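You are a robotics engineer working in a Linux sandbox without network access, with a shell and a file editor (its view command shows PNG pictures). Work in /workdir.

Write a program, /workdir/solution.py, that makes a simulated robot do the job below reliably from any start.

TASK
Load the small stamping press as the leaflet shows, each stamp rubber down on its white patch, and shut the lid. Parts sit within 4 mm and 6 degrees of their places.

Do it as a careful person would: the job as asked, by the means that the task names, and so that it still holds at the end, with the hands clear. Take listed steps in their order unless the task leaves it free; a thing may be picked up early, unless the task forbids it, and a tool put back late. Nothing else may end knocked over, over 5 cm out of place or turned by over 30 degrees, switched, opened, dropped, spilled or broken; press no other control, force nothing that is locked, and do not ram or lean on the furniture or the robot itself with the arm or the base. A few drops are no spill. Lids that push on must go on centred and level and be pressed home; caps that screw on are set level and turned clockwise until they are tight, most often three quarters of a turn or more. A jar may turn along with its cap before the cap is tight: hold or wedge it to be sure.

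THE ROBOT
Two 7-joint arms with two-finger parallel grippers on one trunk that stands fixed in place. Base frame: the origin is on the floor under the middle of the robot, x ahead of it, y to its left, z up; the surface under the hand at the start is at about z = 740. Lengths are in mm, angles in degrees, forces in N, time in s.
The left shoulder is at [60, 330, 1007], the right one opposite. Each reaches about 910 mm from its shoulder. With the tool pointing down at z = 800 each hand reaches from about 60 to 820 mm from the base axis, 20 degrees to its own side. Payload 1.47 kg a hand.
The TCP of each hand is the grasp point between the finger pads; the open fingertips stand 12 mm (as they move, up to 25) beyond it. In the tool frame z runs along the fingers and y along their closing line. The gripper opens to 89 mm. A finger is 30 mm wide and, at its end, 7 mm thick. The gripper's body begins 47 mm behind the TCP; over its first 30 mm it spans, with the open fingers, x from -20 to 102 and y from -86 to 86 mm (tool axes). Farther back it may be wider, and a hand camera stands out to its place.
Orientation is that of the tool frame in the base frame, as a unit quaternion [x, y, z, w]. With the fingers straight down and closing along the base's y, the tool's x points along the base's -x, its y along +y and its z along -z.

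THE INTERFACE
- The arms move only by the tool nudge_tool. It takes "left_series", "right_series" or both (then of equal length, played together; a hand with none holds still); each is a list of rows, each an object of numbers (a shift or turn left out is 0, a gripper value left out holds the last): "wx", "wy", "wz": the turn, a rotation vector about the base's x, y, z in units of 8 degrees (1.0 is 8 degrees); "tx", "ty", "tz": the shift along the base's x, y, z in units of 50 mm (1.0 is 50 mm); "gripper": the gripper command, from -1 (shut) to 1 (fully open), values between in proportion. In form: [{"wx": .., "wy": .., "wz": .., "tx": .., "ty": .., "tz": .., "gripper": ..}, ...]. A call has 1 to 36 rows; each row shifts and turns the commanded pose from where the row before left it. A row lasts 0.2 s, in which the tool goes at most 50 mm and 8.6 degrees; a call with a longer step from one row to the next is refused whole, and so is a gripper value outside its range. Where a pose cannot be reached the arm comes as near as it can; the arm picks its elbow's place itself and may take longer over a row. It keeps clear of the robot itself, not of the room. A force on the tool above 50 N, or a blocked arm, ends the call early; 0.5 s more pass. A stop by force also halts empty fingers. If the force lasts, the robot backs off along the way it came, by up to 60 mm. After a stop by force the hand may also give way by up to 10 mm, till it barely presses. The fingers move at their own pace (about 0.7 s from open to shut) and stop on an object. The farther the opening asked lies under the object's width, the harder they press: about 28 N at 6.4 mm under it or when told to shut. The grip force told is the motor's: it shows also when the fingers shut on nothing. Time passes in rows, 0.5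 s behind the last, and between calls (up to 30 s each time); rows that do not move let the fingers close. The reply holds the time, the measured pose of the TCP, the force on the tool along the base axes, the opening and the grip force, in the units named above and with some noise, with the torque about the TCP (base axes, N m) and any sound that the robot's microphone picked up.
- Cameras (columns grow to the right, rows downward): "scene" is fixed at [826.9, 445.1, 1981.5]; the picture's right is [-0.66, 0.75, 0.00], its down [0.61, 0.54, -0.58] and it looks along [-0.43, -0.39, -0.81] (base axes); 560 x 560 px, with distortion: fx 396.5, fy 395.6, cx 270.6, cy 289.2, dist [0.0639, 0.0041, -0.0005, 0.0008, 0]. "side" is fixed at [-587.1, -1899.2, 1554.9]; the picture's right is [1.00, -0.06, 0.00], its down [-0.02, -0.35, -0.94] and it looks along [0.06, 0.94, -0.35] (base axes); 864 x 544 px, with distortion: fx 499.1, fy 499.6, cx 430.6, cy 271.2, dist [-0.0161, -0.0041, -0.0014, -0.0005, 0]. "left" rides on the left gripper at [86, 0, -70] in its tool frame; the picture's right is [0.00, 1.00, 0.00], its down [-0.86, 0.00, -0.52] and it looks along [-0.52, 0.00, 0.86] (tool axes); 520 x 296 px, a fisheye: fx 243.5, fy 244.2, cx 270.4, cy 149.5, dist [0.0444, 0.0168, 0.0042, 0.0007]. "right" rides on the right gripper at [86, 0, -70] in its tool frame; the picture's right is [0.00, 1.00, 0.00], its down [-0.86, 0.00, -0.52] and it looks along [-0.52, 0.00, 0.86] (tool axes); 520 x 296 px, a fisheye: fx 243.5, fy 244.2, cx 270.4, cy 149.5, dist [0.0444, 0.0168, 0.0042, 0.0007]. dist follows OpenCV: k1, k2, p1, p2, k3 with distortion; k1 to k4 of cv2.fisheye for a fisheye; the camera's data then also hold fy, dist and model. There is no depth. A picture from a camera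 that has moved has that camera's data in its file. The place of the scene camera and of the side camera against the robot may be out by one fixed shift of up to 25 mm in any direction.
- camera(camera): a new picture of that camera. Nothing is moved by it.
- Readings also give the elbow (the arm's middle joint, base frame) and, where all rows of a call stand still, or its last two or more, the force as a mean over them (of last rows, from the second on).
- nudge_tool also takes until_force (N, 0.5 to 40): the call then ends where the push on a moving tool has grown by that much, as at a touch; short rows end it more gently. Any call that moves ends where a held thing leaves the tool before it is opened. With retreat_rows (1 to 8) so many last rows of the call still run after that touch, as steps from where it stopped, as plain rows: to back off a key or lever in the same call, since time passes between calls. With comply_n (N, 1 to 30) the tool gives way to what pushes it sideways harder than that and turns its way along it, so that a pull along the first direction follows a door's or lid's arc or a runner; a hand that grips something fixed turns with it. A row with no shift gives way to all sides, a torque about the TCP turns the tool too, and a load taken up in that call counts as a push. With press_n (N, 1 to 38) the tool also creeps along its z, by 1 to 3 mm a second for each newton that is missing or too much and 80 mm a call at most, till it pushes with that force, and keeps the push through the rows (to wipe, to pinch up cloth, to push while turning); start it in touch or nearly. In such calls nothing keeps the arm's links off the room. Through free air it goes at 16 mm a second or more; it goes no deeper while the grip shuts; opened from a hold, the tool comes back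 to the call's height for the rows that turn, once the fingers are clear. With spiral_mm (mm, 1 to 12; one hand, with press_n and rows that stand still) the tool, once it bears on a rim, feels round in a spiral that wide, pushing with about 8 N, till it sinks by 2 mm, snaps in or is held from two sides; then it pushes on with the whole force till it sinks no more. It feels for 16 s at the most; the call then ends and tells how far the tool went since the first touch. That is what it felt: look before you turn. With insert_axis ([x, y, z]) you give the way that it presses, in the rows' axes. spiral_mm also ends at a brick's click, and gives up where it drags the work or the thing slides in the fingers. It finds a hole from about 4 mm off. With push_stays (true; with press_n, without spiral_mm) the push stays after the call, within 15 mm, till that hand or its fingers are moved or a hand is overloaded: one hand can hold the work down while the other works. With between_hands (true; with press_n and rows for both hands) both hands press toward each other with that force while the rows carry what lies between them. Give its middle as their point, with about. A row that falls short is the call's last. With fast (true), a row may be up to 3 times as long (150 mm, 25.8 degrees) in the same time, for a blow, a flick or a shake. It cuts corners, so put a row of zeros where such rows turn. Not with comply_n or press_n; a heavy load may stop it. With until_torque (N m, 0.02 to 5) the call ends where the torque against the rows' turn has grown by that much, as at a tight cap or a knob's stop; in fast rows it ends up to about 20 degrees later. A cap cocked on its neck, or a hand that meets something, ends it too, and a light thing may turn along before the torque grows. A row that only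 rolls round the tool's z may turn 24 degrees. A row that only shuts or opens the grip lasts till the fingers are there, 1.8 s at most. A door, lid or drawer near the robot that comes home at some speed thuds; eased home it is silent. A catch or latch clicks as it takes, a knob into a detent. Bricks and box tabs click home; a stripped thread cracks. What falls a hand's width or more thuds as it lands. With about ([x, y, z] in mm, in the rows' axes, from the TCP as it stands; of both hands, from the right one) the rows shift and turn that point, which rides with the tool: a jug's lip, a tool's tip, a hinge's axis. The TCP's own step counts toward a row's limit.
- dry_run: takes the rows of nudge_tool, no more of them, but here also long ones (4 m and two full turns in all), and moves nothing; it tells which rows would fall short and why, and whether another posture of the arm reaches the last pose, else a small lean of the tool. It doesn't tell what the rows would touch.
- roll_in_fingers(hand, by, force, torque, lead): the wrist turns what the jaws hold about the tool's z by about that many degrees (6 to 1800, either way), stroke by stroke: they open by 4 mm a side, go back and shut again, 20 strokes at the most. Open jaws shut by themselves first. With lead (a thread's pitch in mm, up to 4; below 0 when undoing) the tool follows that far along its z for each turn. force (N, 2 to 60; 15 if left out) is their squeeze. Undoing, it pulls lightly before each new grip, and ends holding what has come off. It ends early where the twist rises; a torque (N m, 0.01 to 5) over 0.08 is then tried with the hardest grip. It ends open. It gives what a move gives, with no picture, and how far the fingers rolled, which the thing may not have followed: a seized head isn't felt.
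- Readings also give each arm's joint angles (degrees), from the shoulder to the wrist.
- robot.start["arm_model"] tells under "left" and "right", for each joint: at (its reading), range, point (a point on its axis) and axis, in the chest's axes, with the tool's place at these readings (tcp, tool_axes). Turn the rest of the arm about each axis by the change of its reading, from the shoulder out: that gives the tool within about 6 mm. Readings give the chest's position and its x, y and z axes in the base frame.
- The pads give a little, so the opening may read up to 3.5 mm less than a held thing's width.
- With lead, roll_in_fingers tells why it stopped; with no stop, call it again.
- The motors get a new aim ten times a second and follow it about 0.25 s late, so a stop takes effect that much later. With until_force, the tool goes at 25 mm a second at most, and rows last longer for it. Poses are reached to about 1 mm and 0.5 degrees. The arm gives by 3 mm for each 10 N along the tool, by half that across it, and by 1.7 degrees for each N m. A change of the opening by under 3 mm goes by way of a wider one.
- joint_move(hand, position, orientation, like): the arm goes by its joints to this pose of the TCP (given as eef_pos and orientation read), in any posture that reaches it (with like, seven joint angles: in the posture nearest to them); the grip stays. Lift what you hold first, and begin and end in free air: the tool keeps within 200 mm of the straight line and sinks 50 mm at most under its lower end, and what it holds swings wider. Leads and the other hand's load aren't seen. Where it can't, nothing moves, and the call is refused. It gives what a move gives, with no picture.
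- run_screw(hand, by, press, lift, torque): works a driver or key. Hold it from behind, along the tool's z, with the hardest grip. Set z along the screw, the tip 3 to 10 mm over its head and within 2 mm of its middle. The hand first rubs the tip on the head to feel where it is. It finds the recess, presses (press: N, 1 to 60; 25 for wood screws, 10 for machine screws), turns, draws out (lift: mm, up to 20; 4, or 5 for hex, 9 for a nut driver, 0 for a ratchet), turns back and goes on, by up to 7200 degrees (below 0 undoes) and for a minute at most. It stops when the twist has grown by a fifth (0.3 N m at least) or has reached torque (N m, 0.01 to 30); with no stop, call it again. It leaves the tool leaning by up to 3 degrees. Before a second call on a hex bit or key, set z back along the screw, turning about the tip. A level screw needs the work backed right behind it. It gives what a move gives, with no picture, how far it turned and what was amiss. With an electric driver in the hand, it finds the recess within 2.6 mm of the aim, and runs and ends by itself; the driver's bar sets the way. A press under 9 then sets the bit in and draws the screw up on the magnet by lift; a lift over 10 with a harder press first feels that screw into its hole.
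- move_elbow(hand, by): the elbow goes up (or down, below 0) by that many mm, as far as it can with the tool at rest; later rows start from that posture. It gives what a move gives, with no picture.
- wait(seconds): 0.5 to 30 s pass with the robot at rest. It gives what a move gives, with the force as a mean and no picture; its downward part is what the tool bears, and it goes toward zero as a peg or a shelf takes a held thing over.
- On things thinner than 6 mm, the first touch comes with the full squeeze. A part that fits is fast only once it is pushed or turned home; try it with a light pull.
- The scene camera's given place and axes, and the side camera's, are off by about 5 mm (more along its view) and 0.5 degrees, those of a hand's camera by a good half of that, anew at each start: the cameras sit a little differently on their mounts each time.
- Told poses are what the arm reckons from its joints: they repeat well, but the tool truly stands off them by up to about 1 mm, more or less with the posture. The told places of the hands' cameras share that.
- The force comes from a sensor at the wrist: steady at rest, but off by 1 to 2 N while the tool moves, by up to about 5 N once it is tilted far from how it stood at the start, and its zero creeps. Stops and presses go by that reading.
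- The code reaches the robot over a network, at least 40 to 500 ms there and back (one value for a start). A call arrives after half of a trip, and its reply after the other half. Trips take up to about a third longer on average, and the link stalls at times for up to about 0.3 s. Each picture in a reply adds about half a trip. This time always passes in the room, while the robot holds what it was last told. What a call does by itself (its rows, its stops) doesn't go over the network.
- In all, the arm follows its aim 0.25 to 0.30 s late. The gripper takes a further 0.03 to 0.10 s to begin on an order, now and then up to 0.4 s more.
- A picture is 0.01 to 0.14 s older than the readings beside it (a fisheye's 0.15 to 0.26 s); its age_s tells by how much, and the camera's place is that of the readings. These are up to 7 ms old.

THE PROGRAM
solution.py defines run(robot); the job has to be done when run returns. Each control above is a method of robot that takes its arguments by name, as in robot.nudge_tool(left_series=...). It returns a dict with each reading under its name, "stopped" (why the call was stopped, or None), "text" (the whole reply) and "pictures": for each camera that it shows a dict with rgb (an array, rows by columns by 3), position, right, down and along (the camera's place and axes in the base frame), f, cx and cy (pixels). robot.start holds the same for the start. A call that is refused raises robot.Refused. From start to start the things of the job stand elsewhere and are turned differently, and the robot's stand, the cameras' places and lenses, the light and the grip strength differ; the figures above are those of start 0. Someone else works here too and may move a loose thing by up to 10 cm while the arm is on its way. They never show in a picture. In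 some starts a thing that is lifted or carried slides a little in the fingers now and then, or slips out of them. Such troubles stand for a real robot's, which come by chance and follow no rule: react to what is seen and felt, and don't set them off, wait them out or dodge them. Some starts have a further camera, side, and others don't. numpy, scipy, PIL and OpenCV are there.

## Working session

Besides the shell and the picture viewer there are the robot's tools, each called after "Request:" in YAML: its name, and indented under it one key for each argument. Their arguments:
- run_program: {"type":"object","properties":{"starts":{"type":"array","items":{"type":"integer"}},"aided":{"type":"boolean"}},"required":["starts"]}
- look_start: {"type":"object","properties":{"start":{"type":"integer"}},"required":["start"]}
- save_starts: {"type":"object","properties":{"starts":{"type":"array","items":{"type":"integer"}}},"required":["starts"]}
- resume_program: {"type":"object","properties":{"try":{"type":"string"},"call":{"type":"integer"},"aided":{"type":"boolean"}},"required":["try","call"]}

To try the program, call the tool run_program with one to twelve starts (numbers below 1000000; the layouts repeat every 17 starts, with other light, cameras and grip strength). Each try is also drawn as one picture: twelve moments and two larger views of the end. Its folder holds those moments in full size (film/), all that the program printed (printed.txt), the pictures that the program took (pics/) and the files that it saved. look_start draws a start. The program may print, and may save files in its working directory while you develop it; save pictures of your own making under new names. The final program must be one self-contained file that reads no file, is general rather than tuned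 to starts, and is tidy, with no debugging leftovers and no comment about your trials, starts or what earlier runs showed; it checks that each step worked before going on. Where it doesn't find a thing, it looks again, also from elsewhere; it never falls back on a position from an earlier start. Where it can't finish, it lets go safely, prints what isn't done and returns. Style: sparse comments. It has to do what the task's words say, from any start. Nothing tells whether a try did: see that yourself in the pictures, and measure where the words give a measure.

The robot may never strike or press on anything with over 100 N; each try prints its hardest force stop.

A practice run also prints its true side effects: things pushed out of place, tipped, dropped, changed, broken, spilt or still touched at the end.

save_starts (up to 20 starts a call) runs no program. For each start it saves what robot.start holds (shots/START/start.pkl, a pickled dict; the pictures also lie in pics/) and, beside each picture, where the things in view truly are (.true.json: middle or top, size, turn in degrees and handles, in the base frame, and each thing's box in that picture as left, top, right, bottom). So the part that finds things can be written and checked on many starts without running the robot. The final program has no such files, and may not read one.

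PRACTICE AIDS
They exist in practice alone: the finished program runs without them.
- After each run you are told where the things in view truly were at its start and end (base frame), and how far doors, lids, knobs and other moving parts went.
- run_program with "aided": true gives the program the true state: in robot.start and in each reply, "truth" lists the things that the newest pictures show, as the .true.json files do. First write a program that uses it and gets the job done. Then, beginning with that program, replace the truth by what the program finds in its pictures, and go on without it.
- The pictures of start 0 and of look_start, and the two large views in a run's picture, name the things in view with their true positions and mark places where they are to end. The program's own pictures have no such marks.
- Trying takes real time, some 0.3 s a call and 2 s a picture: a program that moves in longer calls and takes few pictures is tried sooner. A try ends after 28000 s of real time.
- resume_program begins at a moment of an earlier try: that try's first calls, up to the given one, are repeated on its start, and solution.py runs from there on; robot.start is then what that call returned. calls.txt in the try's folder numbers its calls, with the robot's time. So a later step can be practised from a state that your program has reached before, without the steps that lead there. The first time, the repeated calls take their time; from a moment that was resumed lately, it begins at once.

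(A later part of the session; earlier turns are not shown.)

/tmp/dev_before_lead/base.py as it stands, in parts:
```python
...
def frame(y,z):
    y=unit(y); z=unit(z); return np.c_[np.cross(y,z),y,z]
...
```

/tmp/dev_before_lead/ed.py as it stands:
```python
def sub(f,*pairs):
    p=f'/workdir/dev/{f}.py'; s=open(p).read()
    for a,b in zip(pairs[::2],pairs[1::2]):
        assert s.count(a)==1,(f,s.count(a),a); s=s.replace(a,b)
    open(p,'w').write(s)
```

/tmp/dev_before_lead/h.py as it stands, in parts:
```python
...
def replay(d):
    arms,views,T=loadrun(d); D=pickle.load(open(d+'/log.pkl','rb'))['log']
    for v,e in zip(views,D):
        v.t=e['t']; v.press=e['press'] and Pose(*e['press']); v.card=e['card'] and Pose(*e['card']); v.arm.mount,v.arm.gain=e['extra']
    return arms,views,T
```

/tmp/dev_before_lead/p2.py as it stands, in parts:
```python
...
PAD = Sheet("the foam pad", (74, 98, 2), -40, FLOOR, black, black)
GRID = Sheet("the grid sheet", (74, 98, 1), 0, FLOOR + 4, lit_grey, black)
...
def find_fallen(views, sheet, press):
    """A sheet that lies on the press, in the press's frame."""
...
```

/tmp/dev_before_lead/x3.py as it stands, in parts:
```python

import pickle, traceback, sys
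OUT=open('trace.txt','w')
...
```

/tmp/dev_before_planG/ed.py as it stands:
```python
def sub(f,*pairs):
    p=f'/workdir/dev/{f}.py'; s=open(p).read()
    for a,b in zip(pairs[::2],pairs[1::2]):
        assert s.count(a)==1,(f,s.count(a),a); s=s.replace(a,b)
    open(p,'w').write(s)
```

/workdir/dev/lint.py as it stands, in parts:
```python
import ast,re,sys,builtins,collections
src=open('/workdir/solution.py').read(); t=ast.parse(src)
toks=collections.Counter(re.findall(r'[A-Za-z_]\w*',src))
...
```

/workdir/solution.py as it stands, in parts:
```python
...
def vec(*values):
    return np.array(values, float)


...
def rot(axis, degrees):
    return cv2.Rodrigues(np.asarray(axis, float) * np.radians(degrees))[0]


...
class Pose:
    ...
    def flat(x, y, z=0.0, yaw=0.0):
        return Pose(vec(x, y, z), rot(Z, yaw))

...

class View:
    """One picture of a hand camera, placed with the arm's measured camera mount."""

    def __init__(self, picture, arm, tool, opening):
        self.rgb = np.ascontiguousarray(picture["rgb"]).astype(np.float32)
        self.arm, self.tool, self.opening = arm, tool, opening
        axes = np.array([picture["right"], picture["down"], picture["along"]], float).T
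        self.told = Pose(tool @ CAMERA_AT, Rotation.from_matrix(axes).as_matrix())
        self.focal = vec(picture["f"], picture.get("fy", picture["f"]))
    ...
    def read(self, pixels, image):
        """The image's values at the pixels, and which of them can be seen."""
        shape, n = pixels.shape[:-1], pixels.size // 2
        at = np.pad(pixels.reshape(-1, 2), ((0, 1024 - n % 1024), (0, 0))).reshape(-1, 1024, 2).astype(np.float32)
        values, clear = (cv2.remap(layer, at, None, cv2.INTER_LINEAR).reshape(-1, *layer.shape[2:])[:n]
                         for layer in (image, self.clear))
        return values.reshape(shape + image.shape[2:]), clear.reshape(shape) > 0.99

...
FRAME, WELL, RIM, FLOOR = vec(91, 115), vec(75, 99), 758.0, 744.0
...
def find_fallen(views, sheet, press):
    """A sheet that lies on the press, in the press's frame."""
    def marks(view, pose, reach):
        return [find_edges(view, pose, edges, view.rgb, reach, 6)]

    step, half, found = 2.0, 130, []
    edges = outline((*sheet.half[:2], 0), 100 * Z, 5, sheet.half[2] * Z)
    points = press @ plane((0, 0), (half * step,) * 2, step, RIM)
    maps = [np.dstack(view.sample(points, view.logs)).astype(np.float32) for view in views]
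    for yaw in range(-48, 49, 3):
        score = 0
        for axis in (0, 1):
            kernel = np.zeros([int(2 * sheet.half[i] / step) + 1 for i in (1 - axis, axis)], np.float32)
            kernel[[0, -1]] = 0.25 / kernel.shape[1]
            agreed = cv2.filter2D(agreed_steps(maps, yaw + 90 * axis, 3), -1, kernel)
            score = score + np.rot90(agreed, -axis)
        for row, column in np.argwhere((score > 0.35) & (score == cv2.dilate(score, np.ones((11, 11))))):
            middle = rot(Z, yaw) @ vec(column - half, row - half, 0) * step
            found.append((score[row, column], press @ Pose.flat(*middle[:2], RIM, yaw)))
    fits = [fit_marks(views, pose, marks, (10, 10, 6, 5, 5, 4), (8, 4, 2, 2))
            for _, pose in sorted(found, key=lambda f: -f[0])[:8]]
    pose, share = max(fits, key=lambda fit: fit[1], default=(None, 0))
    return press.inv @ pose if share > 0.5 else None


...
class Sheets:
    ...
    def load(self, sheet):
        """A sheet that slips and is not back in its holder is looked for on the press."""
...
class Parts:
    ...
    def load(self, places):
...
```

Request:
run_program:
  starts: [531,538,539,540,541,542,543,544]
  aided: true

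```text
start 531: the program ran to its end; ended at 395 s after 223 calls; force stops 0; side effects: none; picture: runs/101_start531/film.png
truly, at the start (base frame, mm): small stamping press middle [579.0, -95.0, 749.0], turned 160.0 degrees; daisy rubber stamp middle [745.0, 262.0, 752.0], turned 90.0 degrees; butterfly rubber stamp middle [745.0, 198.0, 752.0], turned 90.0 degrees; star rubber stamp middle [746.0, 134.0, 752.0], turned 90.0 degrees; leaf rubber stamp middle [678.0, 270.0, 752.0], turned 90.0 degrees; heart rubber stamp middle [677.0, 222.0, 752.0], turned 90.0 degrees; greeting rubber stamp middle [678.0, 148.0, 752.0], turned 90.0 degrees; teal magnet middle [490.0, 216.0, 744.0], turned -36.0 degrees; teal magnet middle [818.0, 175.0, 744.0], turned -98.0 degrees; teal magnet middle [596.0, 347.0, 744.0], turned -79.0 degrees; teal magnet middle [520.0, 339.0, 744.0], turned -15.0 degrees; lilac card panel middle [698.0, -392.0, 803.0], turned -96.0 degrees; magnetic grid sheet middle [693.0, -432.0, 820.0], turned -96.0 degrees; thick foam pad middle [689.0, -472.0, 820.0], turned 84.0 degrees; stamp board middle [660.0, 200.0, 744.0], turned -90.0 degrees; teal napkin middle [667.0, 462.0, 762.0], its own corners [[576.0, 526.0, 783.0], [590.0, 397.0, 744.0], [749.0, 404.0, 744.0], [724.0, 523.0, 744.0]], 29% lying open
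truly, at the end (base frame, mm): small stamping press middle [579.0, -95.0, 749.0], turned 160.0 degrees; daisy rubber stamp middle [745.0, 262.0, 752.0], turned 90.0 degrees; butterfly rubber stamp middle [745.0, 198.0, 752.0], turned 90.0 degrees; star rubber stamp middle [746.0, 134.0, 752.0], turned 90.0 degrees; leaf rubber stamp middle [678.0, 270.0, 752.0], turned 90.0 degrees; heart rubber stamp middle [677.0, 222.0, 752.0], turned 90.0 degrees; greeting rubber stamp middle [678.0, 148.0, 752.0], turned 90.0 degrees; teal magnet middle [490.0, 216.0, 744.0], turned -36.0 degrees; teal magnet middle [818.0, 175.0, 744.0], turned -98.0 degrees; teal magnet middle [520.0, 339.0, 744.0], turned -15.0 degrees; lilac card panel middle [698.0, -392.0, 803.0], turned -97.0 degrees; magnetic grid sheet middle [583.0, -97.0, 749.0], turned 160.0 degrees; thick foam pad middle [583.0, -96.0, 746.0], turned 160.0 degrees; small press lid middle [401.0, -30.0, 760.0], turned to 178.0 degrees (shut 0.0, open 178.0); stamp board middle [660.0, 200.0, 744.0], turned -90.0 degrees; press leaflet middle [911.0, -90.0, 873.0], turned -88.0 degrees
truly, parts that move: small press lid turns from 0 (shut) to 178 (open) degrees: 178 at the start, 178 to 178 on the way, 178 at the end
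sheets done
fo0.7 gr1.1 li324.5/y103/t90 te407.3/y-16 te377.7/y-16 te324.6/y74 te248.3/y74 st274.1/y110 bu374.9/y125 da417.0/y110 gr186.3/y110 le354.5/y90 he299.8/y110 lid[178.0]

start 538: the program ran to its end; ended at 398 s after 214 calls; force stops 0; side effects: none; picture: runs/101_start538/film.png
truly, at the start (base frame, mm): small stamping press middle [587.0, -175.0, 749.0], turned 165.0 degrees; daisy rubber stamp middle [695.0, 312.0, 752.0], turned 90.0 degrees; butterfly rubber stamp middle [695.0, 248.0, 752.0], turned 90.0 degrees; star rubber stamp middle [696.0, 184.0, 752.0], turned 90.0 degrees; leaf rubber stamp middle [628.0, 320.0, 752.0], turned 90.0 degrees; heart rubber stamp middle [627.0, 272.0, 752.0], turned 90.0 degrees; greeting rubber stamp middle [628.0, 198.0, 752.0], turned 90.0 degrees; teal magnet middle [493.0, 320.0, 752.0], turned 131.0 degrees; teal magnet middle [452.0, 63.0, 744.0], turned 148.0 degrees; teal magnet middle [643.0, 127.0, 748.0], turned 57.0 degrees; teal magnet middle [766.0, 303.0, 744.0], turned -90.0 degrees; lilac card panel middle [616.0, -370.0, 803.0], turned -98.0 degrees; magnetic grid sheet middle [610.0, -410.0, 820.0], turned -98.0 degrees; thick foam pad middle [605.0, -449.0, 820.0], turned 82.0 degrees; small press lid middle [404.0, -126.0, 760.0], turned to 178.0 degrees (shut 0.0, open 178.0); teal napkin middle [616.0, 512.0, 762.0], its own corners [[526.0, 576.0, 783.0], [540.0, 447.0, 744.0], [699.0, 454.0, 744.0], [674.0, 573.0, 744.0]], 29% lying open
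truly, at the end (base frame, mm): small stamping press middle [587.0, -175.0, 749.0], turned 165.0 degrees; daisy rubber stamp middle [695.0, 312.0, 752.0], turned 90.0 degrees; butterfly rubber stamp middle [695.0, 248.0, 752.0], turned 90.0 degrees; star rubber stamp middle [696.0, 184.0, 752.0], turned 90.0 degrees; leaf rubber stamp middle [628.0, 320.0, 752.0], turned 90.0 degrees; heart rubber stamp middle [627.0, 272.0, 752.0], turned 90.0 degrees; greeting rubber stamp middle [628.0, 198.0, 752.0], turned 90.0 degrees; teal magnet middle [493.0, 320.0, 752.0], turned 131.0 degrees; teal magnet middle [452.0, 63.0, 744.0], turned 148.0 degrees; teal magnet middle [643.0, 127.0, 748.0], turned 57.0 degrees; teal magnet middle [766.0, 303.0, 744.0], turned -90.0 degrees; lilac card panel middle [616.0, -371.0, 803.0], turned -98.0 degrees; magnetic grid sheet middle [591.0, -177.0, 749.0], turned 165.0 degrees; thick foam pad middle [591.0, -176.0, 746.0], turned 165.0 degrees; small press lid middle [404.0, -126.0, 760.0], turned to 178.0 degrees (shut 0.0, open 178.0); sheet holder middle [610.0, -410.0, 756.0], turned -98.0 degrees
truly, parts that move: small press lid turns from 0 (shut) to 178 (open) degrees: 178 at the start, 178 to 178 on the way, 178 at the end
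sheets done
fo0.6 gr1.3 li214.5/y97/t89 te356.5/y-17 te322.2/y-17 te268.3/y73 te200.4/y73 st362.9/y105 bu473.8/y120 da526.8/y105 gr304.3/y105 le477.5/y85 he419.8/y105 lid[178.0]

start 539: the program ran to its end; ended at 347 s after 211 calls; force stops 0; side effects: none; picture: runs/101_start539/film.png
truly, at the start (base frame, mm): small stamping press middle [604.0, -25.0, 749.0], turned 148.0 degrees; daisy rubber stamp middle [745.0, 362.0, 752.0], turned 90.0 degrees; butterfly rubber stamp middle [745.0, 298.0, 752.0], turned 90.0 degrees; star rubber stamp middle [746.0, 234.0, 752.0], turned 90.0 degrees; leaf rubber stamp middle [678.0, 370.0, 752.0], turned 90.0 degrees; heart rubber stamp middle [677.0, 322.0, 752.0], turned 90.0 degrees; greeting rubber stamp middle [678.0, 248.0, 752.0], turned 90.0 degrees; teal magnet middle [685.0, 167.0, 744.0], turned -113.0 degrees; teal magnet middle [825.0, 398.0, 744.0], turned 10.0 degrees; teal magnet middle [524.0, 368.0, 749.0], turned -140.0 degrees; teal magnet middle [395.0, 282.0, 744.0], turned -170.0 degrees; lilac card panel middle [666.0, -291.0, 803.0], turned -81.0 degrees; magnetic grid sheet middle [672.0, -330.0, 820.0], turned -81.0 degrees; thick foam pad middle [679.0, -370.0, 820.0], turned 99.0 degrees; small press lid middle [443.0, 76.0, 760.0], turned to 178.0 degrees (shut 0.0, open 178.0); stamp board middle [660.0, 300.0, 744.0], turned -90.0 degrees
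truly, at the end (base frame, mm): small stamping press middle [604.0, -25.0, 749.0], turned 148.0 degrees; daisy rubber stamp middle [745.0, 362.0, 752.0], turned 90.0 degrees; butterfly rubber stamp middle [745.0, 298.0, 752.0], turned 90.0 degrees; star rubber stamp middle [746.0, 234.0, 752.0], turned 90.0 degrees; heart rubber stamp middle [677.0, 322.0, 752.0], turned 90.0 degrees; greeting rubber stamp middle [678.0, 248.0, 752.0], turned 90.0 degrees; teal magnet middle [685.0, 167.0, 744.0], turned -113.0 degrees; teal magnet middle [395.0, 282.0, 744.0], turned -170.0 degrees; lilac card panel middle [666.0, -291.0, 803.0], turned 99.0 degrees; magnetic grid sheet middle [607.0, -27.0, 749.0], turned 148.0 degrees; thick foam pad middle [608.0, -26.0, 746.0], turned 148.0 degrees; small press lid middle [443.0, 76.0, 760.0], turned to 178.0 degrees (shut 0.0, open 178.0); press leaflet middle [908.0, -41.0, 873.0], turned -88.0 degrees; sheet holder middle [672.0, -330.0, 756.0], turned -81.0 degrees; stamp board middle [660.0, 300.0, 744.0], turned -90.0 degrees
truly, parts that move: small press lid turns from 0 (shut) to 178 (open) degrees: 178 at the start, 178 to 178 on the way, 178 at the end
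sheets done
fo1.4 gr0.1 li277.0/y-49/t90 te286.6/y-81 te276.0/y-81 te232.9/y9 te143.1/y9 st282.2/y122 bu388.4/y137 da446.4/y122 gr219.4/y122 le266.3/y-76/t0 he331.9/y122 lid[178.0]

start 540: the program ran to its end; ended at 380 s after 239 calls; force stops 0; side effects: none; picture: runs/101_start540/film.png
truly, at the start (base frame, mm): small stamping press middle [589.0, -37.0, 749.0], turned 122.0 degrees; daisy rubber stamp middle [695.0, 362.0, 752.0], turned 90.0 degrees; butterfly rubber stamp middle [695.0, 298.0, 752.0], turned 90.0 degrees; star rubber stamp middle [696.0, 234.0, 752.0], turned 90.0 degrees; leaf rubber stamp middle [628.0, 370.0, 752.0], turned 90.0 degrees; heart rubber stamp middle [627.0, 322.0, 752.0], turned 90.0 degrees; greeting rubber stamp middle [628.0, 248.0, 752.0], turned 90.0 degrees; teal magnet middle [706.0, 423.0, 746.0], turned -171.0 degrees; teal magnet middle [385.0, 242.0, 744.0], turned -19.0 degrees; teal magnet middle [475.0, 304.0, 744.0], turned -86.0 degrees; teal magnet middle [606.0, 445.0, 744.0], turned 50.0 degrees; lilac card panel middle [646.0, -293.0, 803.0], turned -102.0 degrees; magnetic grid sheet middle [637.0, -332.0, 820.0], turned -102.0 degrees; thick foam pad middle [629.0, -372.0, 820.0], turned 78.0 degrees; small press lid middle [488.0, 124.0, 760.0], turned to 178.0 degrees (shut 0.0, open 178.0); sheet holder middle [637.0, -332.0, 756.0], turned -102.0 degrees
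truly, at the end (base frame, mm): small stamping press middle [589.0, -37.0, 749.0], turned 122.0 degrees; daisy rubber stamp middle [695.0, 362.0, 752.0], turned 90.0 degrees; butterfly rubber stamp middle [695.0, 298.0, 752.0], turned 90.0 degrees; star rubber stamp middle [696.0, 234.0, 752.0], turned 90.0 degrees; leaf rubber stamp middle [628.0, 370.0, 752.0], turned 90.0 degrees; heart rubber stamp middle [627.0, 322.0, 752.0], turned 90.0 degrees; greeting rubber stamp middle [628.0, 248.0, 752.0], turned 90.0 degrees; teal magnet middle [706.0, 423.0, 746.0], turned -171.0 degrees; teal magnet middle [385.0, 242.0, 744.0], turned -19.0 degrees; teal magnet middle [475.0, 304.0, 744.0], turned -86.0 degrees; teal magnet middle [606.0, 445.0, 744.0], turned 50.0 degrees; lilac card panel middle [646.0, -293.0, 803.0], turned 78.0 degrees; magnetic grid sheet middle [591.0, -40.0, 749.0], turned 122.0 degrees; thick foam pad middle [591.0, -39.0, 746.0], turned 122.0 degrees; small press lid middle [488.0, 124.0, 760.0], turned to 178.0 degrees (shut 0.0, open 178.0); press leaflet middle [852.0, 1.0, 873.0], turned -89.0 degrees
truly, parts that move: small press lid turns from 0 (shut) to 178 (open) degrees: 178 at the start, 178 to 178 on the way, 178 at the end
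sheets done
fo1.0 gr0.2 li254.7/y-44/t90 te394.6/y39 te340.0/y39 te303.3/y-51 te309.1/y62 st275.3/y148 bu375.8/y163 da460.5/y148 gr263.5/y148 le245.9/y-51/t0 he359.9/y148 lid[178.0]

start 541: the program ran to its end; ended at 361 s after 217 calls; force stops 0; side effects: none; picture: runs/101_start541/film.png
truly, at the start (base frame, mm): small stamping press middle [517.0, -57.0, 749.0], turned 106.0 degrees; daisy rubber stamp middle [695.0, 362.0, 752.0], turned 90.0 degrees; butterfly rubber stamp middle [695.0, 298.0, 752.0], turned 90.0 degrees; star rubber stamp middle [697.0, 234.0, 752.0], turned 90.0 degrees; leaf rubber stamp middle [628.0, 370.0, 752.0], turned 90.0 degrees; heart rubber stamp middle [628.0, 322.0, 752.0], turned 90.0 degrees; greeting rubber stamp middle [628.0, 248.0, 752.0], turned 90.0 degrees; teal magnet middle [432.0, 222.0, 744.0], turned 161.0 degrees; teal magnet middle [757.0, 315.0, 744.0], turned -126.0 degrees; teal magnet middle [552.0, 287.0, 752.0], turned -168.0 degrees; teal magnet middle [489.0, 284.0, 752.0], turned 50.0 degrees; lilac card panel middle [578.0, -277.0, 803.0], turned -90.0 degrees; magnetic grid sheet middle [578.0, -317.0, 820.0], turned -90.0 degrees; thick foam pad middle [578.0, -357.0, 820.0], turned 90.0 degrees; small press lid middle [464.0, 125.0, 760.0], turned to 178.0 degrees (shut 0.0, open 178.0); sheet holder middle [578.0, -317.0, 756.0], turned -90.0 degrees
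truly, at the end (base frame, mm): small stamping press middle [517.0, -57.0, 749.0], turned 106.0 degrees; daisy rubber stamp middle [695.0, 362.0, 752.0], turned 90.0 degrees; butterfly rubber stamp middle [695.0, 298.0, 752.0], turned 90.0 degrees; star rubber stamp middle [697.0, 234.0, 752.0], turned 90.0 degrees; leaf rubber stamp middle [628.0, 370.0, 752.0], turned 90.0 degrees; heart rubber stamp middle [628.0, 322.0, 752.0], turned 90.0 degrees; greeting rubber stamp middle [628.0, 248.0, 752.0], turned 90.0 degrees; teal magnet middle [432.0, 222.0, 744.0], turned 161.0 degrees; teal magnet middle [757.0, 315.0, 744.0], turned -126.0 degrees; teal magnet middle [552.0, 287.0, 752.0], turned -168.0 degrees; teal magnet middle [489.0, 284.0, 752.0], turned 50.0 degrees; lilac card panel middle [578.0, -277.0, 803.0], turned 89.0 degrees; magnetic grid sheet middle [519.0, -60.0, 749.0], turned 106.0 degrees; thick foam pad middle [519.0, -60.0, 746.0], turned 106.0 degrees; small press lid middle [464.0, 125.0, 760.0], turned to 178.0 degrees (shut 0.0, open 178.0); sheet holder middle [578.0, -317.0, 756.0], turned -90.0 degrees
truly, parts that move: small press lid turns from 0 (shut) to 178 (open) degrees: 178 at the start, 178 to 178 on the way, 178 at the end
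sheets done
fo1.1 gr1.1 li214.5/y-17/t90 te345.5/y55 te291.7/y55 te251.4/y-35 te259.1/y-35 st326.1/y164 bu418.0/y179 da504.3/y164 gr304.0/y164 le476.1/y144 he397.5/y164 lid[178.0]

start 542: the program ran to its end; ended at 404 s after 239 calls; force stops 0; side effects: none; picture: runs/101_start542/film.png
truly, at the start (base frame, mm): small stamping press middle [562.0, -157.0, 749.0], turned 82.0 degrees; daisy rubber stamp middle [695.0, 262.0, 752.0], turned 90.0 degrees; butterfly rubber stamp middle [695.0, 198.0, 752.0], turned 90.0 degrees; star rubber stamp middle [696.0, 134.0, 752.0], turned 90.0 degrees; leaf rubber stamp middle [628.0, 270.0, 752.0], turned 90.0 degrees; heart rubber stamp middle [627.0, 222.0, 752.0], turned 90.0 degrees; greeting rubber stamp middle [628.0, 148.0, 752.0], turned 90.0 degrees; teal magnet middle [801.0, 213.0, 744.0], turned -4.0 degrees; teal magnet middle [538.0, 250.0, 752.0], turned -36.0 degrees; teal magnet middle [698.0, 320.0, 749.0], turned -60.0 degrees; teal magnet middle [467.0, 241.0, 746.0], turned -100.0 degrees; lilac card panel middle [596.0, -393.0, 803.0], turned -81.0 degrees; magnetic grid sheet middle [602.0, -433.0, 820.0], turned -81.0 degrees; thick foam pad middle [608.0, -472.0, 820.0], turned 99.0 degrees; small press lid middle [589.0, 31.0, 760.0], turned to 178.0 degrees (shut 0.0, open 178.0); stamp board middle [610.0, 200.0, 744.0], turned -90.0 degrees
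truly, at the end (base frame, mm): small stamping press middle [562.0, -157.0, 749.0], turned 82.0 degrees; daisy rubber stamp middle [695.0, 262.0, 752.0], turned 90.0 degrees; butterfly rubber stamp middle [695.0, 198.0, 752.0], turned 90.0 degrees; star rubber stamp middle [696.0, 134.0, 752.0], turned 90.0 degrees; leaf rubber stamp middle [628.0, 270.0, 752.0], turned 90.0 degrees; heart rubber stamp middle [627.0, 222.0, 752.0], turned 90.0 degrees; greeting rubber stamp middle [628.0, 148.0, 752.0], turned 90.0 degrees; teal magnet middle [801.0, 213.0, 744.0], turned -4.0 degrees; teal magnet middle [538.0, 250.0, 752.0], turned -36.0 degrees; teal magnet middle [698.0, 320.0, 749.0], turned -60.0 degrees; teal magnet middle [467.0, 241.0, 746.0], turned -100.0 degrees; lilac card panel middle [596.0, -393.0, 803.0], turned 99.0 degrees; magnetic grid sheet middle [562.0, -160.0, 749.0], turned 82.0 degrees; thick foam pad middle [562.0, -160.0, 746.0], turned 82.0 degrees; small press lid middle [589.0, 31.0, 760.0], turned to 178.0 degrees (shut 0.0, open 178.0); sheet holder middle [602.0, -433.0, 756.0], turned -81.0 degrees
truly, parts that move: small press lid turns from 0 (shut) to 178 (open) degrees: 178 at the start, 178 to 178 on the way, 178 at the end
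sheets done
fo0.7 gr0.7 li219.7/y16/t90 te436.7/y-3/t90 te382.7/y-3/t90 te361.0/y87/t90 te378.1/y3 st307.4/y-173 bu381.7/y-158 da486.8/y-173 gr334.1/y-173 le489.3/y167 he407.1/y-173 lid[178.0]

start 543: the program ran to its end; ended at 374 s after 211 calls; force stops 0; side effects: none; picture: runs/101_start543/film.png
truly, at the start (base frame, mm): small stamping press middle [448.0, -65.0, 749.0], turned 74.0 degrees; daisy rubber stamp middle [695.0, 312.0, 752.0], turned 90.0 degrees; butterfly rubber stamp middle [695.0, 248.0, 752.0], turned 90.0 degrees; star rubber stamp middle [696.0, 184.0, 752.0], turned 90.0 degrees; leaf rubber stamp middle [628.0, 320.0, 752.0], turned 90.0 degrees; heart rubber stamp middle [627.0, 272.0, 752.0], turned 90.0 degrees; greeting rubber stamp middle [628.0, 198.0, 752.0], turned 90.0 degrees; teal magnet middle [594.0, 246.0, 752.0], turned -94.0 degrees; teal magnet middle [645.0, -36.0, 744.0], turned -112.0 degrees; teal magnet middle [539.0, 395.0, 744.0], turned -12.0 degrees; teal magnet middle [637.0, 137.0, 749.0], turned -156.0 degrees; lilac card panel middle [620.0, -346.0, 803.0], turned -95.0 degrees; magnetic grid sheet middle [617.0, -386.0, 820.0], turned -95.0 degrees; thick foam pad middle [613.0, -426.0, 820.0], turned 85.0 degrees; small press lid middle [499.0, 117.0, 760.0], turned to 178.0 degrees (shut 0.0, open 178.0); stamp board middle [610.0, 250.0, 744.0], turned -90.0 degrees
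truly, at the end (base frame, mm): small stamping press middle [448.0, -65.0, 749.0], turned 74.0 degrees; daisy rubber stamp middle [695.0, 312.0, 752.0], turned 90.0 degrees; butterfly rubber stamp middle [695.0, 248.0, 752.0], turned 90.0 degrees; star rubber stamp middle [696.0, 184.0, 752.0], turned 90.0 degrees; leaf rubber stamp middle [628.0, 320.0, 752.0], turned 90.0 degrees; heart rubber stamp middle [627.0, 272.0, 752.0], turned 90.0 degrees; greeting rubber stamp middle [628.0, 198.0, 752.0], turned 90.0 degrees; teal magnet middle [594.0, 246.0, 752.0], turned -94.0 degrees; teal magnet middle [645.0, -36.0, 744.0], turned -112.0 degrees; teal magnet middle [539.0, 395.0, 744.0], turned -12.0 degrees; teal magnet middle [637.0, 137.0, 749.0], turned -156.0 degrees; lilac card panel middle [620.0, -346.0, 803.0], turned 84.0 degrees; magnetic grid sheet middle [447.0, -69.0, 749.0], turned 74.0 degrees; thick foam pad middle [447.0, -68.0, 746.0], turned 74.0 degrees; small press lid middle [499.0, 117.0, 760.0], turned to 178.0 degrees (shut 0.0, open 178.0); sheet holder middle [617.0, -386.0, 756.0], turned -95.0 degrees
truly, parts that move: small press lid turns from 0 (shut) to 178 (open) degrees: 178 at the start, 178 to 178 on the way, 178 at the end
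sheets done
fo0.4 gr0.6 li306.3/y10/t90 te282.1/y-6 te261.6/y-6 te212.8/y84 te125.6/y84 st336.7/y-164 bu407.5/y-149 da499.5/y-164 gr322.2/y-164 le477.3/y176 he398.0/y-164 lid[178.0]

start 544: the program ran to its end; ended at 385 s after 210 calls; force stops 0; side effects: none; picture: runs/101_start544/film.png
truly, at the start (base frame, mm): small stamping press middle [484.0, 15.0, 749.0], turned 122.0 degrees; daisy rubber stamp middle [695.0, 362.0, 752.0], turned 90.0 degrees; butterfly rubber stamp middle [695.0, 298.0, 752.0], turned 90.0 degrees; star rubber stamp middle [697.0, 234.0, 752.0], turned 90.0 degrees; leaf rubber stamp middle [628.0, 370.0, 752.0], turned 90.0 degrees; heart rubber stamp middle [628.0, 322.0, 752.0], turned 90.0 degrees; greeting rubber stamp middle [628.0, 248.0, 752.0], turned 90.0 degrees; teal magnet middle [599.0, 461.0, 744.0], turned -16.0 degrees; teal magnet middle [710.0, 146.0, 744.0], turned -157.0 degrees; teal magnet middle [531.0, 409.0, 751.0], turned 55.0 degrees; teal magnet middle [775.0, 287.0, 744.0], turned -21.0 degrees; lilac card panel middle [618.0, -277.0, 803.0], turned -98.0 degrees; magnetic grid sheet middle [613.0, -316.0, 820.0], turned -98.0 degrees; thick foam pad middle [608.0, -356.0, 820.0], turned 82.0 degrees; small press lid middle [384.0, 176.0, 760.0], turned to 178.0 degrees (shut 0.0, open 178.0); stamp board middle [610.0, 300.0, 744.0], turned -90.0 degrees
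truly, at the end (base frame, mm): small stamping press middle [484.0, 15.0, 749.0], turned 122.0 degrees; daisy rubber stamp middle [695.0, 362.0, 752.0], turned 90.0 degrees; butterfly rubber stamp middle [695.0, 298.0, 752.0], turned 90.0 degrees; star rubber stamp middle [697.0, 234.0, 752.0], turned 90.0 degrees; leaf rubber stamp middle [628.0, 370.0, 752.0], turned 90.0 degrees; heart rubber stamp middle [628.0, 322.0, 752.0], turned 90.0 degrees; greeting rubber stamp middle [628.0, 248.0, 752.0], turned 90.0 degrees; teal magnet middle [599.0, 461.0, 744.0], turned -16.0 degrees; teal magnet middle [710.0, 146.0, 744.0], turned -157.0 degrees; teal magnet middle [775.0, 287.0, 744.0], turned -21.0 degrees; lilac card panel middle [618.0, -277.0, 803.0], turned 83.0 degrees; magnetic grid sheet middle [487.0, 12.0, 749.0], turned 122.0 degrees; thick foam pad middle [486.0, 13.0, 746.0], turned 122.0 degrees; small press lid middle [384.0, 176.0, 760.0], turned to 178.0 degrees (shut 0.0, open 178.0); stamp board middle [610.0, 300.0, 744.0], turned -90.0 degrees; sheet holder middle [613.0, -316.0, 756.0], turned -98.0 degrees
truly, parts that move: small press lid turns from 0 (shut) to 178 (open) degrees: 178 at the start, 178 to 178 on the way, 178 at the end
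sheets done
fo1.0 gr1.2 li307.5/y-39/t90 te332.6/y81 te330.6/y81 te292.4/y-9 te204.3/y-9 st290.8/y148 bu385.4/y163 da448.3/y148 gr220.3/y148 le394.7/y128 he324.8/y148 lid[178.0]
```

```bash
cd /workdir && for f in runs/101_start*/trace.txt; do echo "== $f"; grep -E "feel \[0. 0.\]|fallen|slide" $f | cut -c1-95; done; sh final.sh && python3 dev/lint.py; wc solution.py; cp solution.py /tmp/solution_final_c.py
```

```text
== runs/101_start531/trace.txt
173 feel [0. 0.] 6.8  r o0.0
219 slide [-20.  -0.  -0.] [-3.8  0.9  5.3]  r o0.0 |thick  [ -0.9   0.5 746. ] y0 t0
236 feel [0. 0.] -1.4  r o0.0
326 feel [0. 0.] 3.6  r o0.0
376 slide [ -0. -20.  -0.] [-0.2 -1.4  4.2]  r o0.0 |magnet [ -0.9   0.5 749. ] y0 t0
395 feel [0. 0.] -2.0  r o0.0
== runs/101_start538/trace.txt
170 feel [0. 0.] 7.1  r o0.0
219 slide [ -0. -20.  -0.] [-1.8 -3.2  4.7]  r o0.0 |thick  [ -0.6  -0.1 746. ] y0 t0
237 feel [0. 0.] -0.44  r o0.0
329 feel [0. 0.] 4.4  r o0.0
380 slide [ -0. -20.  -0.] [-1.1 -1.7  4.5]  r o0.0 |magnet [ -0.9   0.9 749. ] y0 t0
397 feel [0. 0.] -1.0  r o0.0
== runs/101_start539/trace.txt
146 feel [0. 0.] 6.7  r o0.0
189 slide [ -0. -20.  -0.] [-2.5 -2.3  5.1]  r o0.0 |thick  [ -0.4  -1.3 746. ] y0 t0
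204 feel [0. 0.] -1.6  r o0.0
285 feel [0. 0.] 3.5  r o0.0
333 slide [ -0. -20.  -0.] [-1.9 -1.2  4.7]  r o0.0 |magnet [ -0.1   0.1 749. ] y0 t0
347 feel [0. 0.] -1.7  r o0.0
== runs/101_start540/trace.txt
156 feel [0. 0.] 6.9  r o0.0
197 slide [ -0. -20.  -0.] [-2.2 -1.6  4.5]  r o0.0 |thick  [  0.7  -0.6 746. ] y0 t0
212 feel [0. 0.] -0.94  r o0.0
278 feel [0. 0.] 8.7  r o0.0
290 fallen [  3.    7.9 759.8] -0.81 [0. 0. 1.]  r o88.8
306 slide [-3.  -7.9 -0. ] [-1.  -0.4  4.4]  r o50.1 |magnet [  0.1   2.1 754. ] y0 t3
319 feel [0. 0.] 4.4  r o0.0
365 slide [ -0. -20.  -0.] [-1.1 -1.   3.4]  r o0.0 |magnet [ -0.1  -0.1 749. ] y0 t0
380 feel [0. 0.] -1.0  r o0.0
== runs/101_start541/trace.txt
153 feel [0. 0.] 7.2  r o0.0
197 slide [ -0. -20.  -0.] [-3.  -1.6  4.8]  r o0.0 |thick  [  0.3  -0.1 746. ] y0 t0
214 feel [0. 0.] -0.84  r o0.0
299 feel [0. 0.] 4.6  r o0.0
345 slide [ -0. -20.  -0.] [-2.3 -0.3  4.1]  r o0.0 |magnet [  0.1  -1.1 749. ] y0 t0 |thick  [
361 feel [0. 0.] -1.1  r o0.0
== runs/101_start542/trace.txt
152 feel [0. 0.] 13.6  r o0.0
165 fallen [165.3  15.2 759.1] 0.43 [0. 0. 1.]  r o88.9
185 slide [-165.3  -14.5   -0. ] [1.5 3.8 4.7]  r o50.4 |thick  [ -0.9   2.4 753. ] y0 t4
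198 feel [0. 0.] 7.4  r o0.0
240 slide [ -0. -20.  -0.] [-2.1  0.8  3.4]  r o0.0 |thick  [  0.5  -0.4 746. ] y0 t0
256 feel [0. 0.] -0.54  r o0.0
340 feel [0. 0.] 4.7  r o0.0
387 slide [ -0. -20.  -0.] [-0.7  0.6  3.7]  r o0.0 |magnet [  0.5  -0.4 749. ] y0 t0
404 feel [0. 0.] -0.64  r o0.0
== runs/101_start543/trace.txt
158 feel [0. 0.] 6.9  r o0.0
203 slide [ -0. -20.  -0.] [-1.6 -1.7  5.3]  r o0.0 |thick  [  0.1   1.1 746. ] y0 t0
220 feel [0. 0.] -0.74  r o0.0
307 feel [0. 0.] 4.2  r o0.0
357 slide [ -0. -20.  -0.] [-1.8  1.8  3.9]  r o0.0 |magnet [ -0.6  -0.1 749. ] y0 t0 |thick  [
373 feel [0. 0.] -1.0  r o0.0
== runs/101_start544/trace.txt
167 feel [0. 0.] 6.4  r o0.0
212 slide [ -0. -20.  -0.] [-2.1 -1.9  4.7]  r o0.0 |thick  [  0.7  -0.6 746. ] y0 t0
228 feel [0. 0.] -1.1  r o0.0
319 feel [0. 0.] 4.0  r o0.0
369 slide [ -0. -20.  -0.] [-2.1 -1.7  4.7]  r o0.0 |magnet [ -0.6  -1.  749. ] y0 t0
385 feel [0. 0.] -1.6  r o0.0
2183 solution.py
once: ['__add__', '__matmul__']
undefined: {'trouble'}
doubt 861 unused {'views', 'pose'}
templates 917 unused {'close'}
attr never read: set()
  2183  12746 104240 solution.py
```

```bash
cd /workdir && python3 - <<'E'
exec(open('dev/ed.py').read())
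sub('p2','''    """A sheet that lies on the press, in the press's frame."""''','''    """A sheet that lies on the press over the well's middle, in the press's frame."""''')
sub('p2','''            middle = rot(Z, yaw) @ vec(column - half, row - half, 0) * step
            found.append((score[row, column], press @ Pose.flat(*middle[:2], RIM, yaw)))
''','''            middle = vec(column - half, row - half, 0) * step
            if (np.abs(middle) < sheet.half).all():
                found.append((score[row, column], press @ Pose.flat(0, 0, RIM, yaw) @ Pose.flat(*middle)))
''')
E
sh mk.sh dev/x3.py && cat dev/t_held.py | head -20; python3 - <<'E'
import pickle,sys
sys.path.insert(0,'/workdir')
src=open('/workdir/solution.py').read().split('import pickle, traceback, sys')[0]
exec(src)
import inspect
print(src[src.index('class View'):src.index('class View')+1300])
for run in ('101_start542','101_start540','098_start526','099_start531'):
    L=pickle.load(open(f'/workdir/runs/{run}/log.pkl','rb'))['log']
    print(run,[(round(e['t']),e['tag']) for e in L[-14:]])
E
```

```text
exec(open('/workdir/dev/h.py').read())
rows=[]; ims=[]
for d in sorted(sum((glob.glob(f'/workdir/runs/{r}_start*') for r in sys.argv[1:]),[])):
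    arms,views,T=replay(d); out=[]
    for i,v in enumerate(views):
        if v.tag!='shift' or not v.truth: continue
        tm=[t for t in named(v.truth,'teal magnet') if np.linalg.norm(v.tool.p-t['centre'])<40]
        pr=named(v.truth,'stamping press')
        if not tm or not pr: continue
        t=tm[0]; press=v.press
        all_=lambda view,p,reach: press_marks(view,p,reach)+[(v.card@pts,*rest) for pl in PLACES[4:] for pts,*rest in [(pl.pose@q,*r) for q,*r in pl.kind.patch_marks(view,p@v.card@pl.pose,reach)]]
        p,share=fit_marks([v],press,all_,(10,10,1.5,0,0,4),(6,3,2)); v.told+= -Z*p.p[2]; p=Pose.flat(*p.p[:2],0,p.yaw)
        TP=Pose.flat(*pr[0]['centre'][:2],0,p.yaw)@Pose.flat(-3.5,0)
        true=Pose.flat(*t['centre'],t['yaw']); seen_true=p@TP.inv@true
        h=v.tool.inv@true.p; start=Pose.flat(*(v.tool@(h*(1,0,1))),t['yaw'])
        f,s=fit_marks([v],start,MAGNET.marks,(4,4,0,0,0,4),(5,3,2))
        g,s2=fit_marks([v],start,MAGNET.marks,(4,4,2,0,0,4),(5,3,2))
        y=v.tool.R[:,1]; x=v.tool.R[:,0]*(1,1,0); x=unit(x)
        rows.append([v.opening,(seen_true.p-start.p)@y,(seen_true.p-f.p)@y,(f.p-start.p)@y,(seen_true.p-f.p)@x,(seen_true.p-g.p)@x,s,s2,wrap(f.yaw-t['yaw'],180)])
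        out.append(f"{v.arm.side[0]}{v.opening:.0f} old{rows[-1][1]:.1f} new{rows[-1][2]:.1f} s{s:.1f}")
class View:
    """One picture of a hand camera, placed with the arm's measured camera mount."""

    def __init__(self, picture, arm, tool, opening):
        self.rgb = np.ascontiguousarray(picture["rgb"]).astype(np.float32)
        self.arm, self.tool, self.opening = arm, tool, opening
        axes = np.array([picture["right"], picture["down"], picture["along"]], float).T
        self.told = Pose(tool @ CAMERA_AT, Rotation.from_matrix(axes).as_matrix())
        self.focal = vec(picture["f"], picture.get("fy", picture["f"]))
        self.centre = vec(picture["cx"], picture["cy"])
        self.dist = np.array(picture["dist"], float)

    def camera(self, mount=None):
        mount = self.arm.mount if mount is None else mount
        return self.told @ Pose(mount[:3], rot(mount[3:], 1))

    def project(self, points, mount=None):
        q = self.camera(mount).inv @ points
        r = np.hypot(q[..., 0], q[..., 1]) + 1e-9
        t = np.minimum(np.arctan2(r, q[..., 2]), 1.5)
        return q[..., :2] * (t * np.polyval(np.r_[self.dist[::-1], 1], t * t) / r)[..., None] * self.focal + self.centre

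    def ray(self, pixels):
        flat = (np.asarray(pixels, float) - self.centre) / self.focal
        t = r = np.linalg.norm(flat, axis=-1, keepdims=True) + 1e-9
        for _ in range(8
101_start542 [(78, 'see'), (104, 'take'), (145, 'look_over'), (155, 'look_over'), (159, 'look_over'), (165, 'look_over'), (190, 'look_over'), (246, 'look_over'), (262, 'see'), (265, 'see'), (267, 'see'), (293, 'take'), (331, 'look_over'), (394, 'look_over')]
101_start540 [(80, 'see'), (109, 'take'), (148, 'look_over'), (202, 'look_over'), (216, 'see'), (218, 'see'), (221, 'see'), (244, 'take'), (270, 'look_over'), (282, 'look_over'), (285, 'look_over'), (290, 'look_over'), (311, 'look_over'), (371, 'look_over')]
098_start526 [(1055, 'close_views'), (1058, 'close_views'), (1062, 'close_views'), (1065, 'close_views'), (1070, 'pick'), (1102, 'look_over'), (1107, 'close_views'), (1110, 'close_views'), (1118, 'pick'), (1136, 'shift'), (1148, 'fill'), (1153, 'look_over'), (1157, 'close_views'), (1160, 'close_views')]
099_start531 [(344, 'look_over'), (350, 'look_over'), (372, 'look_over'), (382, 'look_over'), (386, 'look_over'), (393, 'look_over'), (414, 'look_over'), (425, 'look_over'), (429, 'look_over'), (435, 'look_over'), (456, 'look_over'), (467, 'look_over'), (472, 'look_over'), (477, 'look_over')]
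```

```bash
cd /workdir && cat > dev/t_fallen.py <<'E'
exec(open('/workdir/dev/h.py').read())
for run,ts,sheet in (('101_start542',(152,166),PAD),('101_start540',(278,291),GRID),('098_start526',(163,178),PAD),('099_start531',(167,182),PAD)):
    d=f'/workdir/runs/{run}'; arms,views,T=replay(d); L=pickle.load(open(d+'/log.pkl','rb'))['log']
    vs=[v for v,e in zip(views,L) if ts[0]<e['t']<ts[1]]
    p=find_fallen(vs,sheet,vs[0].press); print(run,len(vs),p and (p.p.round(1),round(p.yaw,1)))
E
python3 dev/t_fallen.py
```

```text
101_start542 3 (array([  6.6,  -2.4, 769.7]), -0.1)
101_start540 3 (array([  3. ,   7.9, 759.8]), -0.8)
098_start526 3 (array([-12.4,  -0.3, 762.7]), -0.7)
099_start531 3 (array([ -1.3,  -1.1, 762.5]), -0.0)
```

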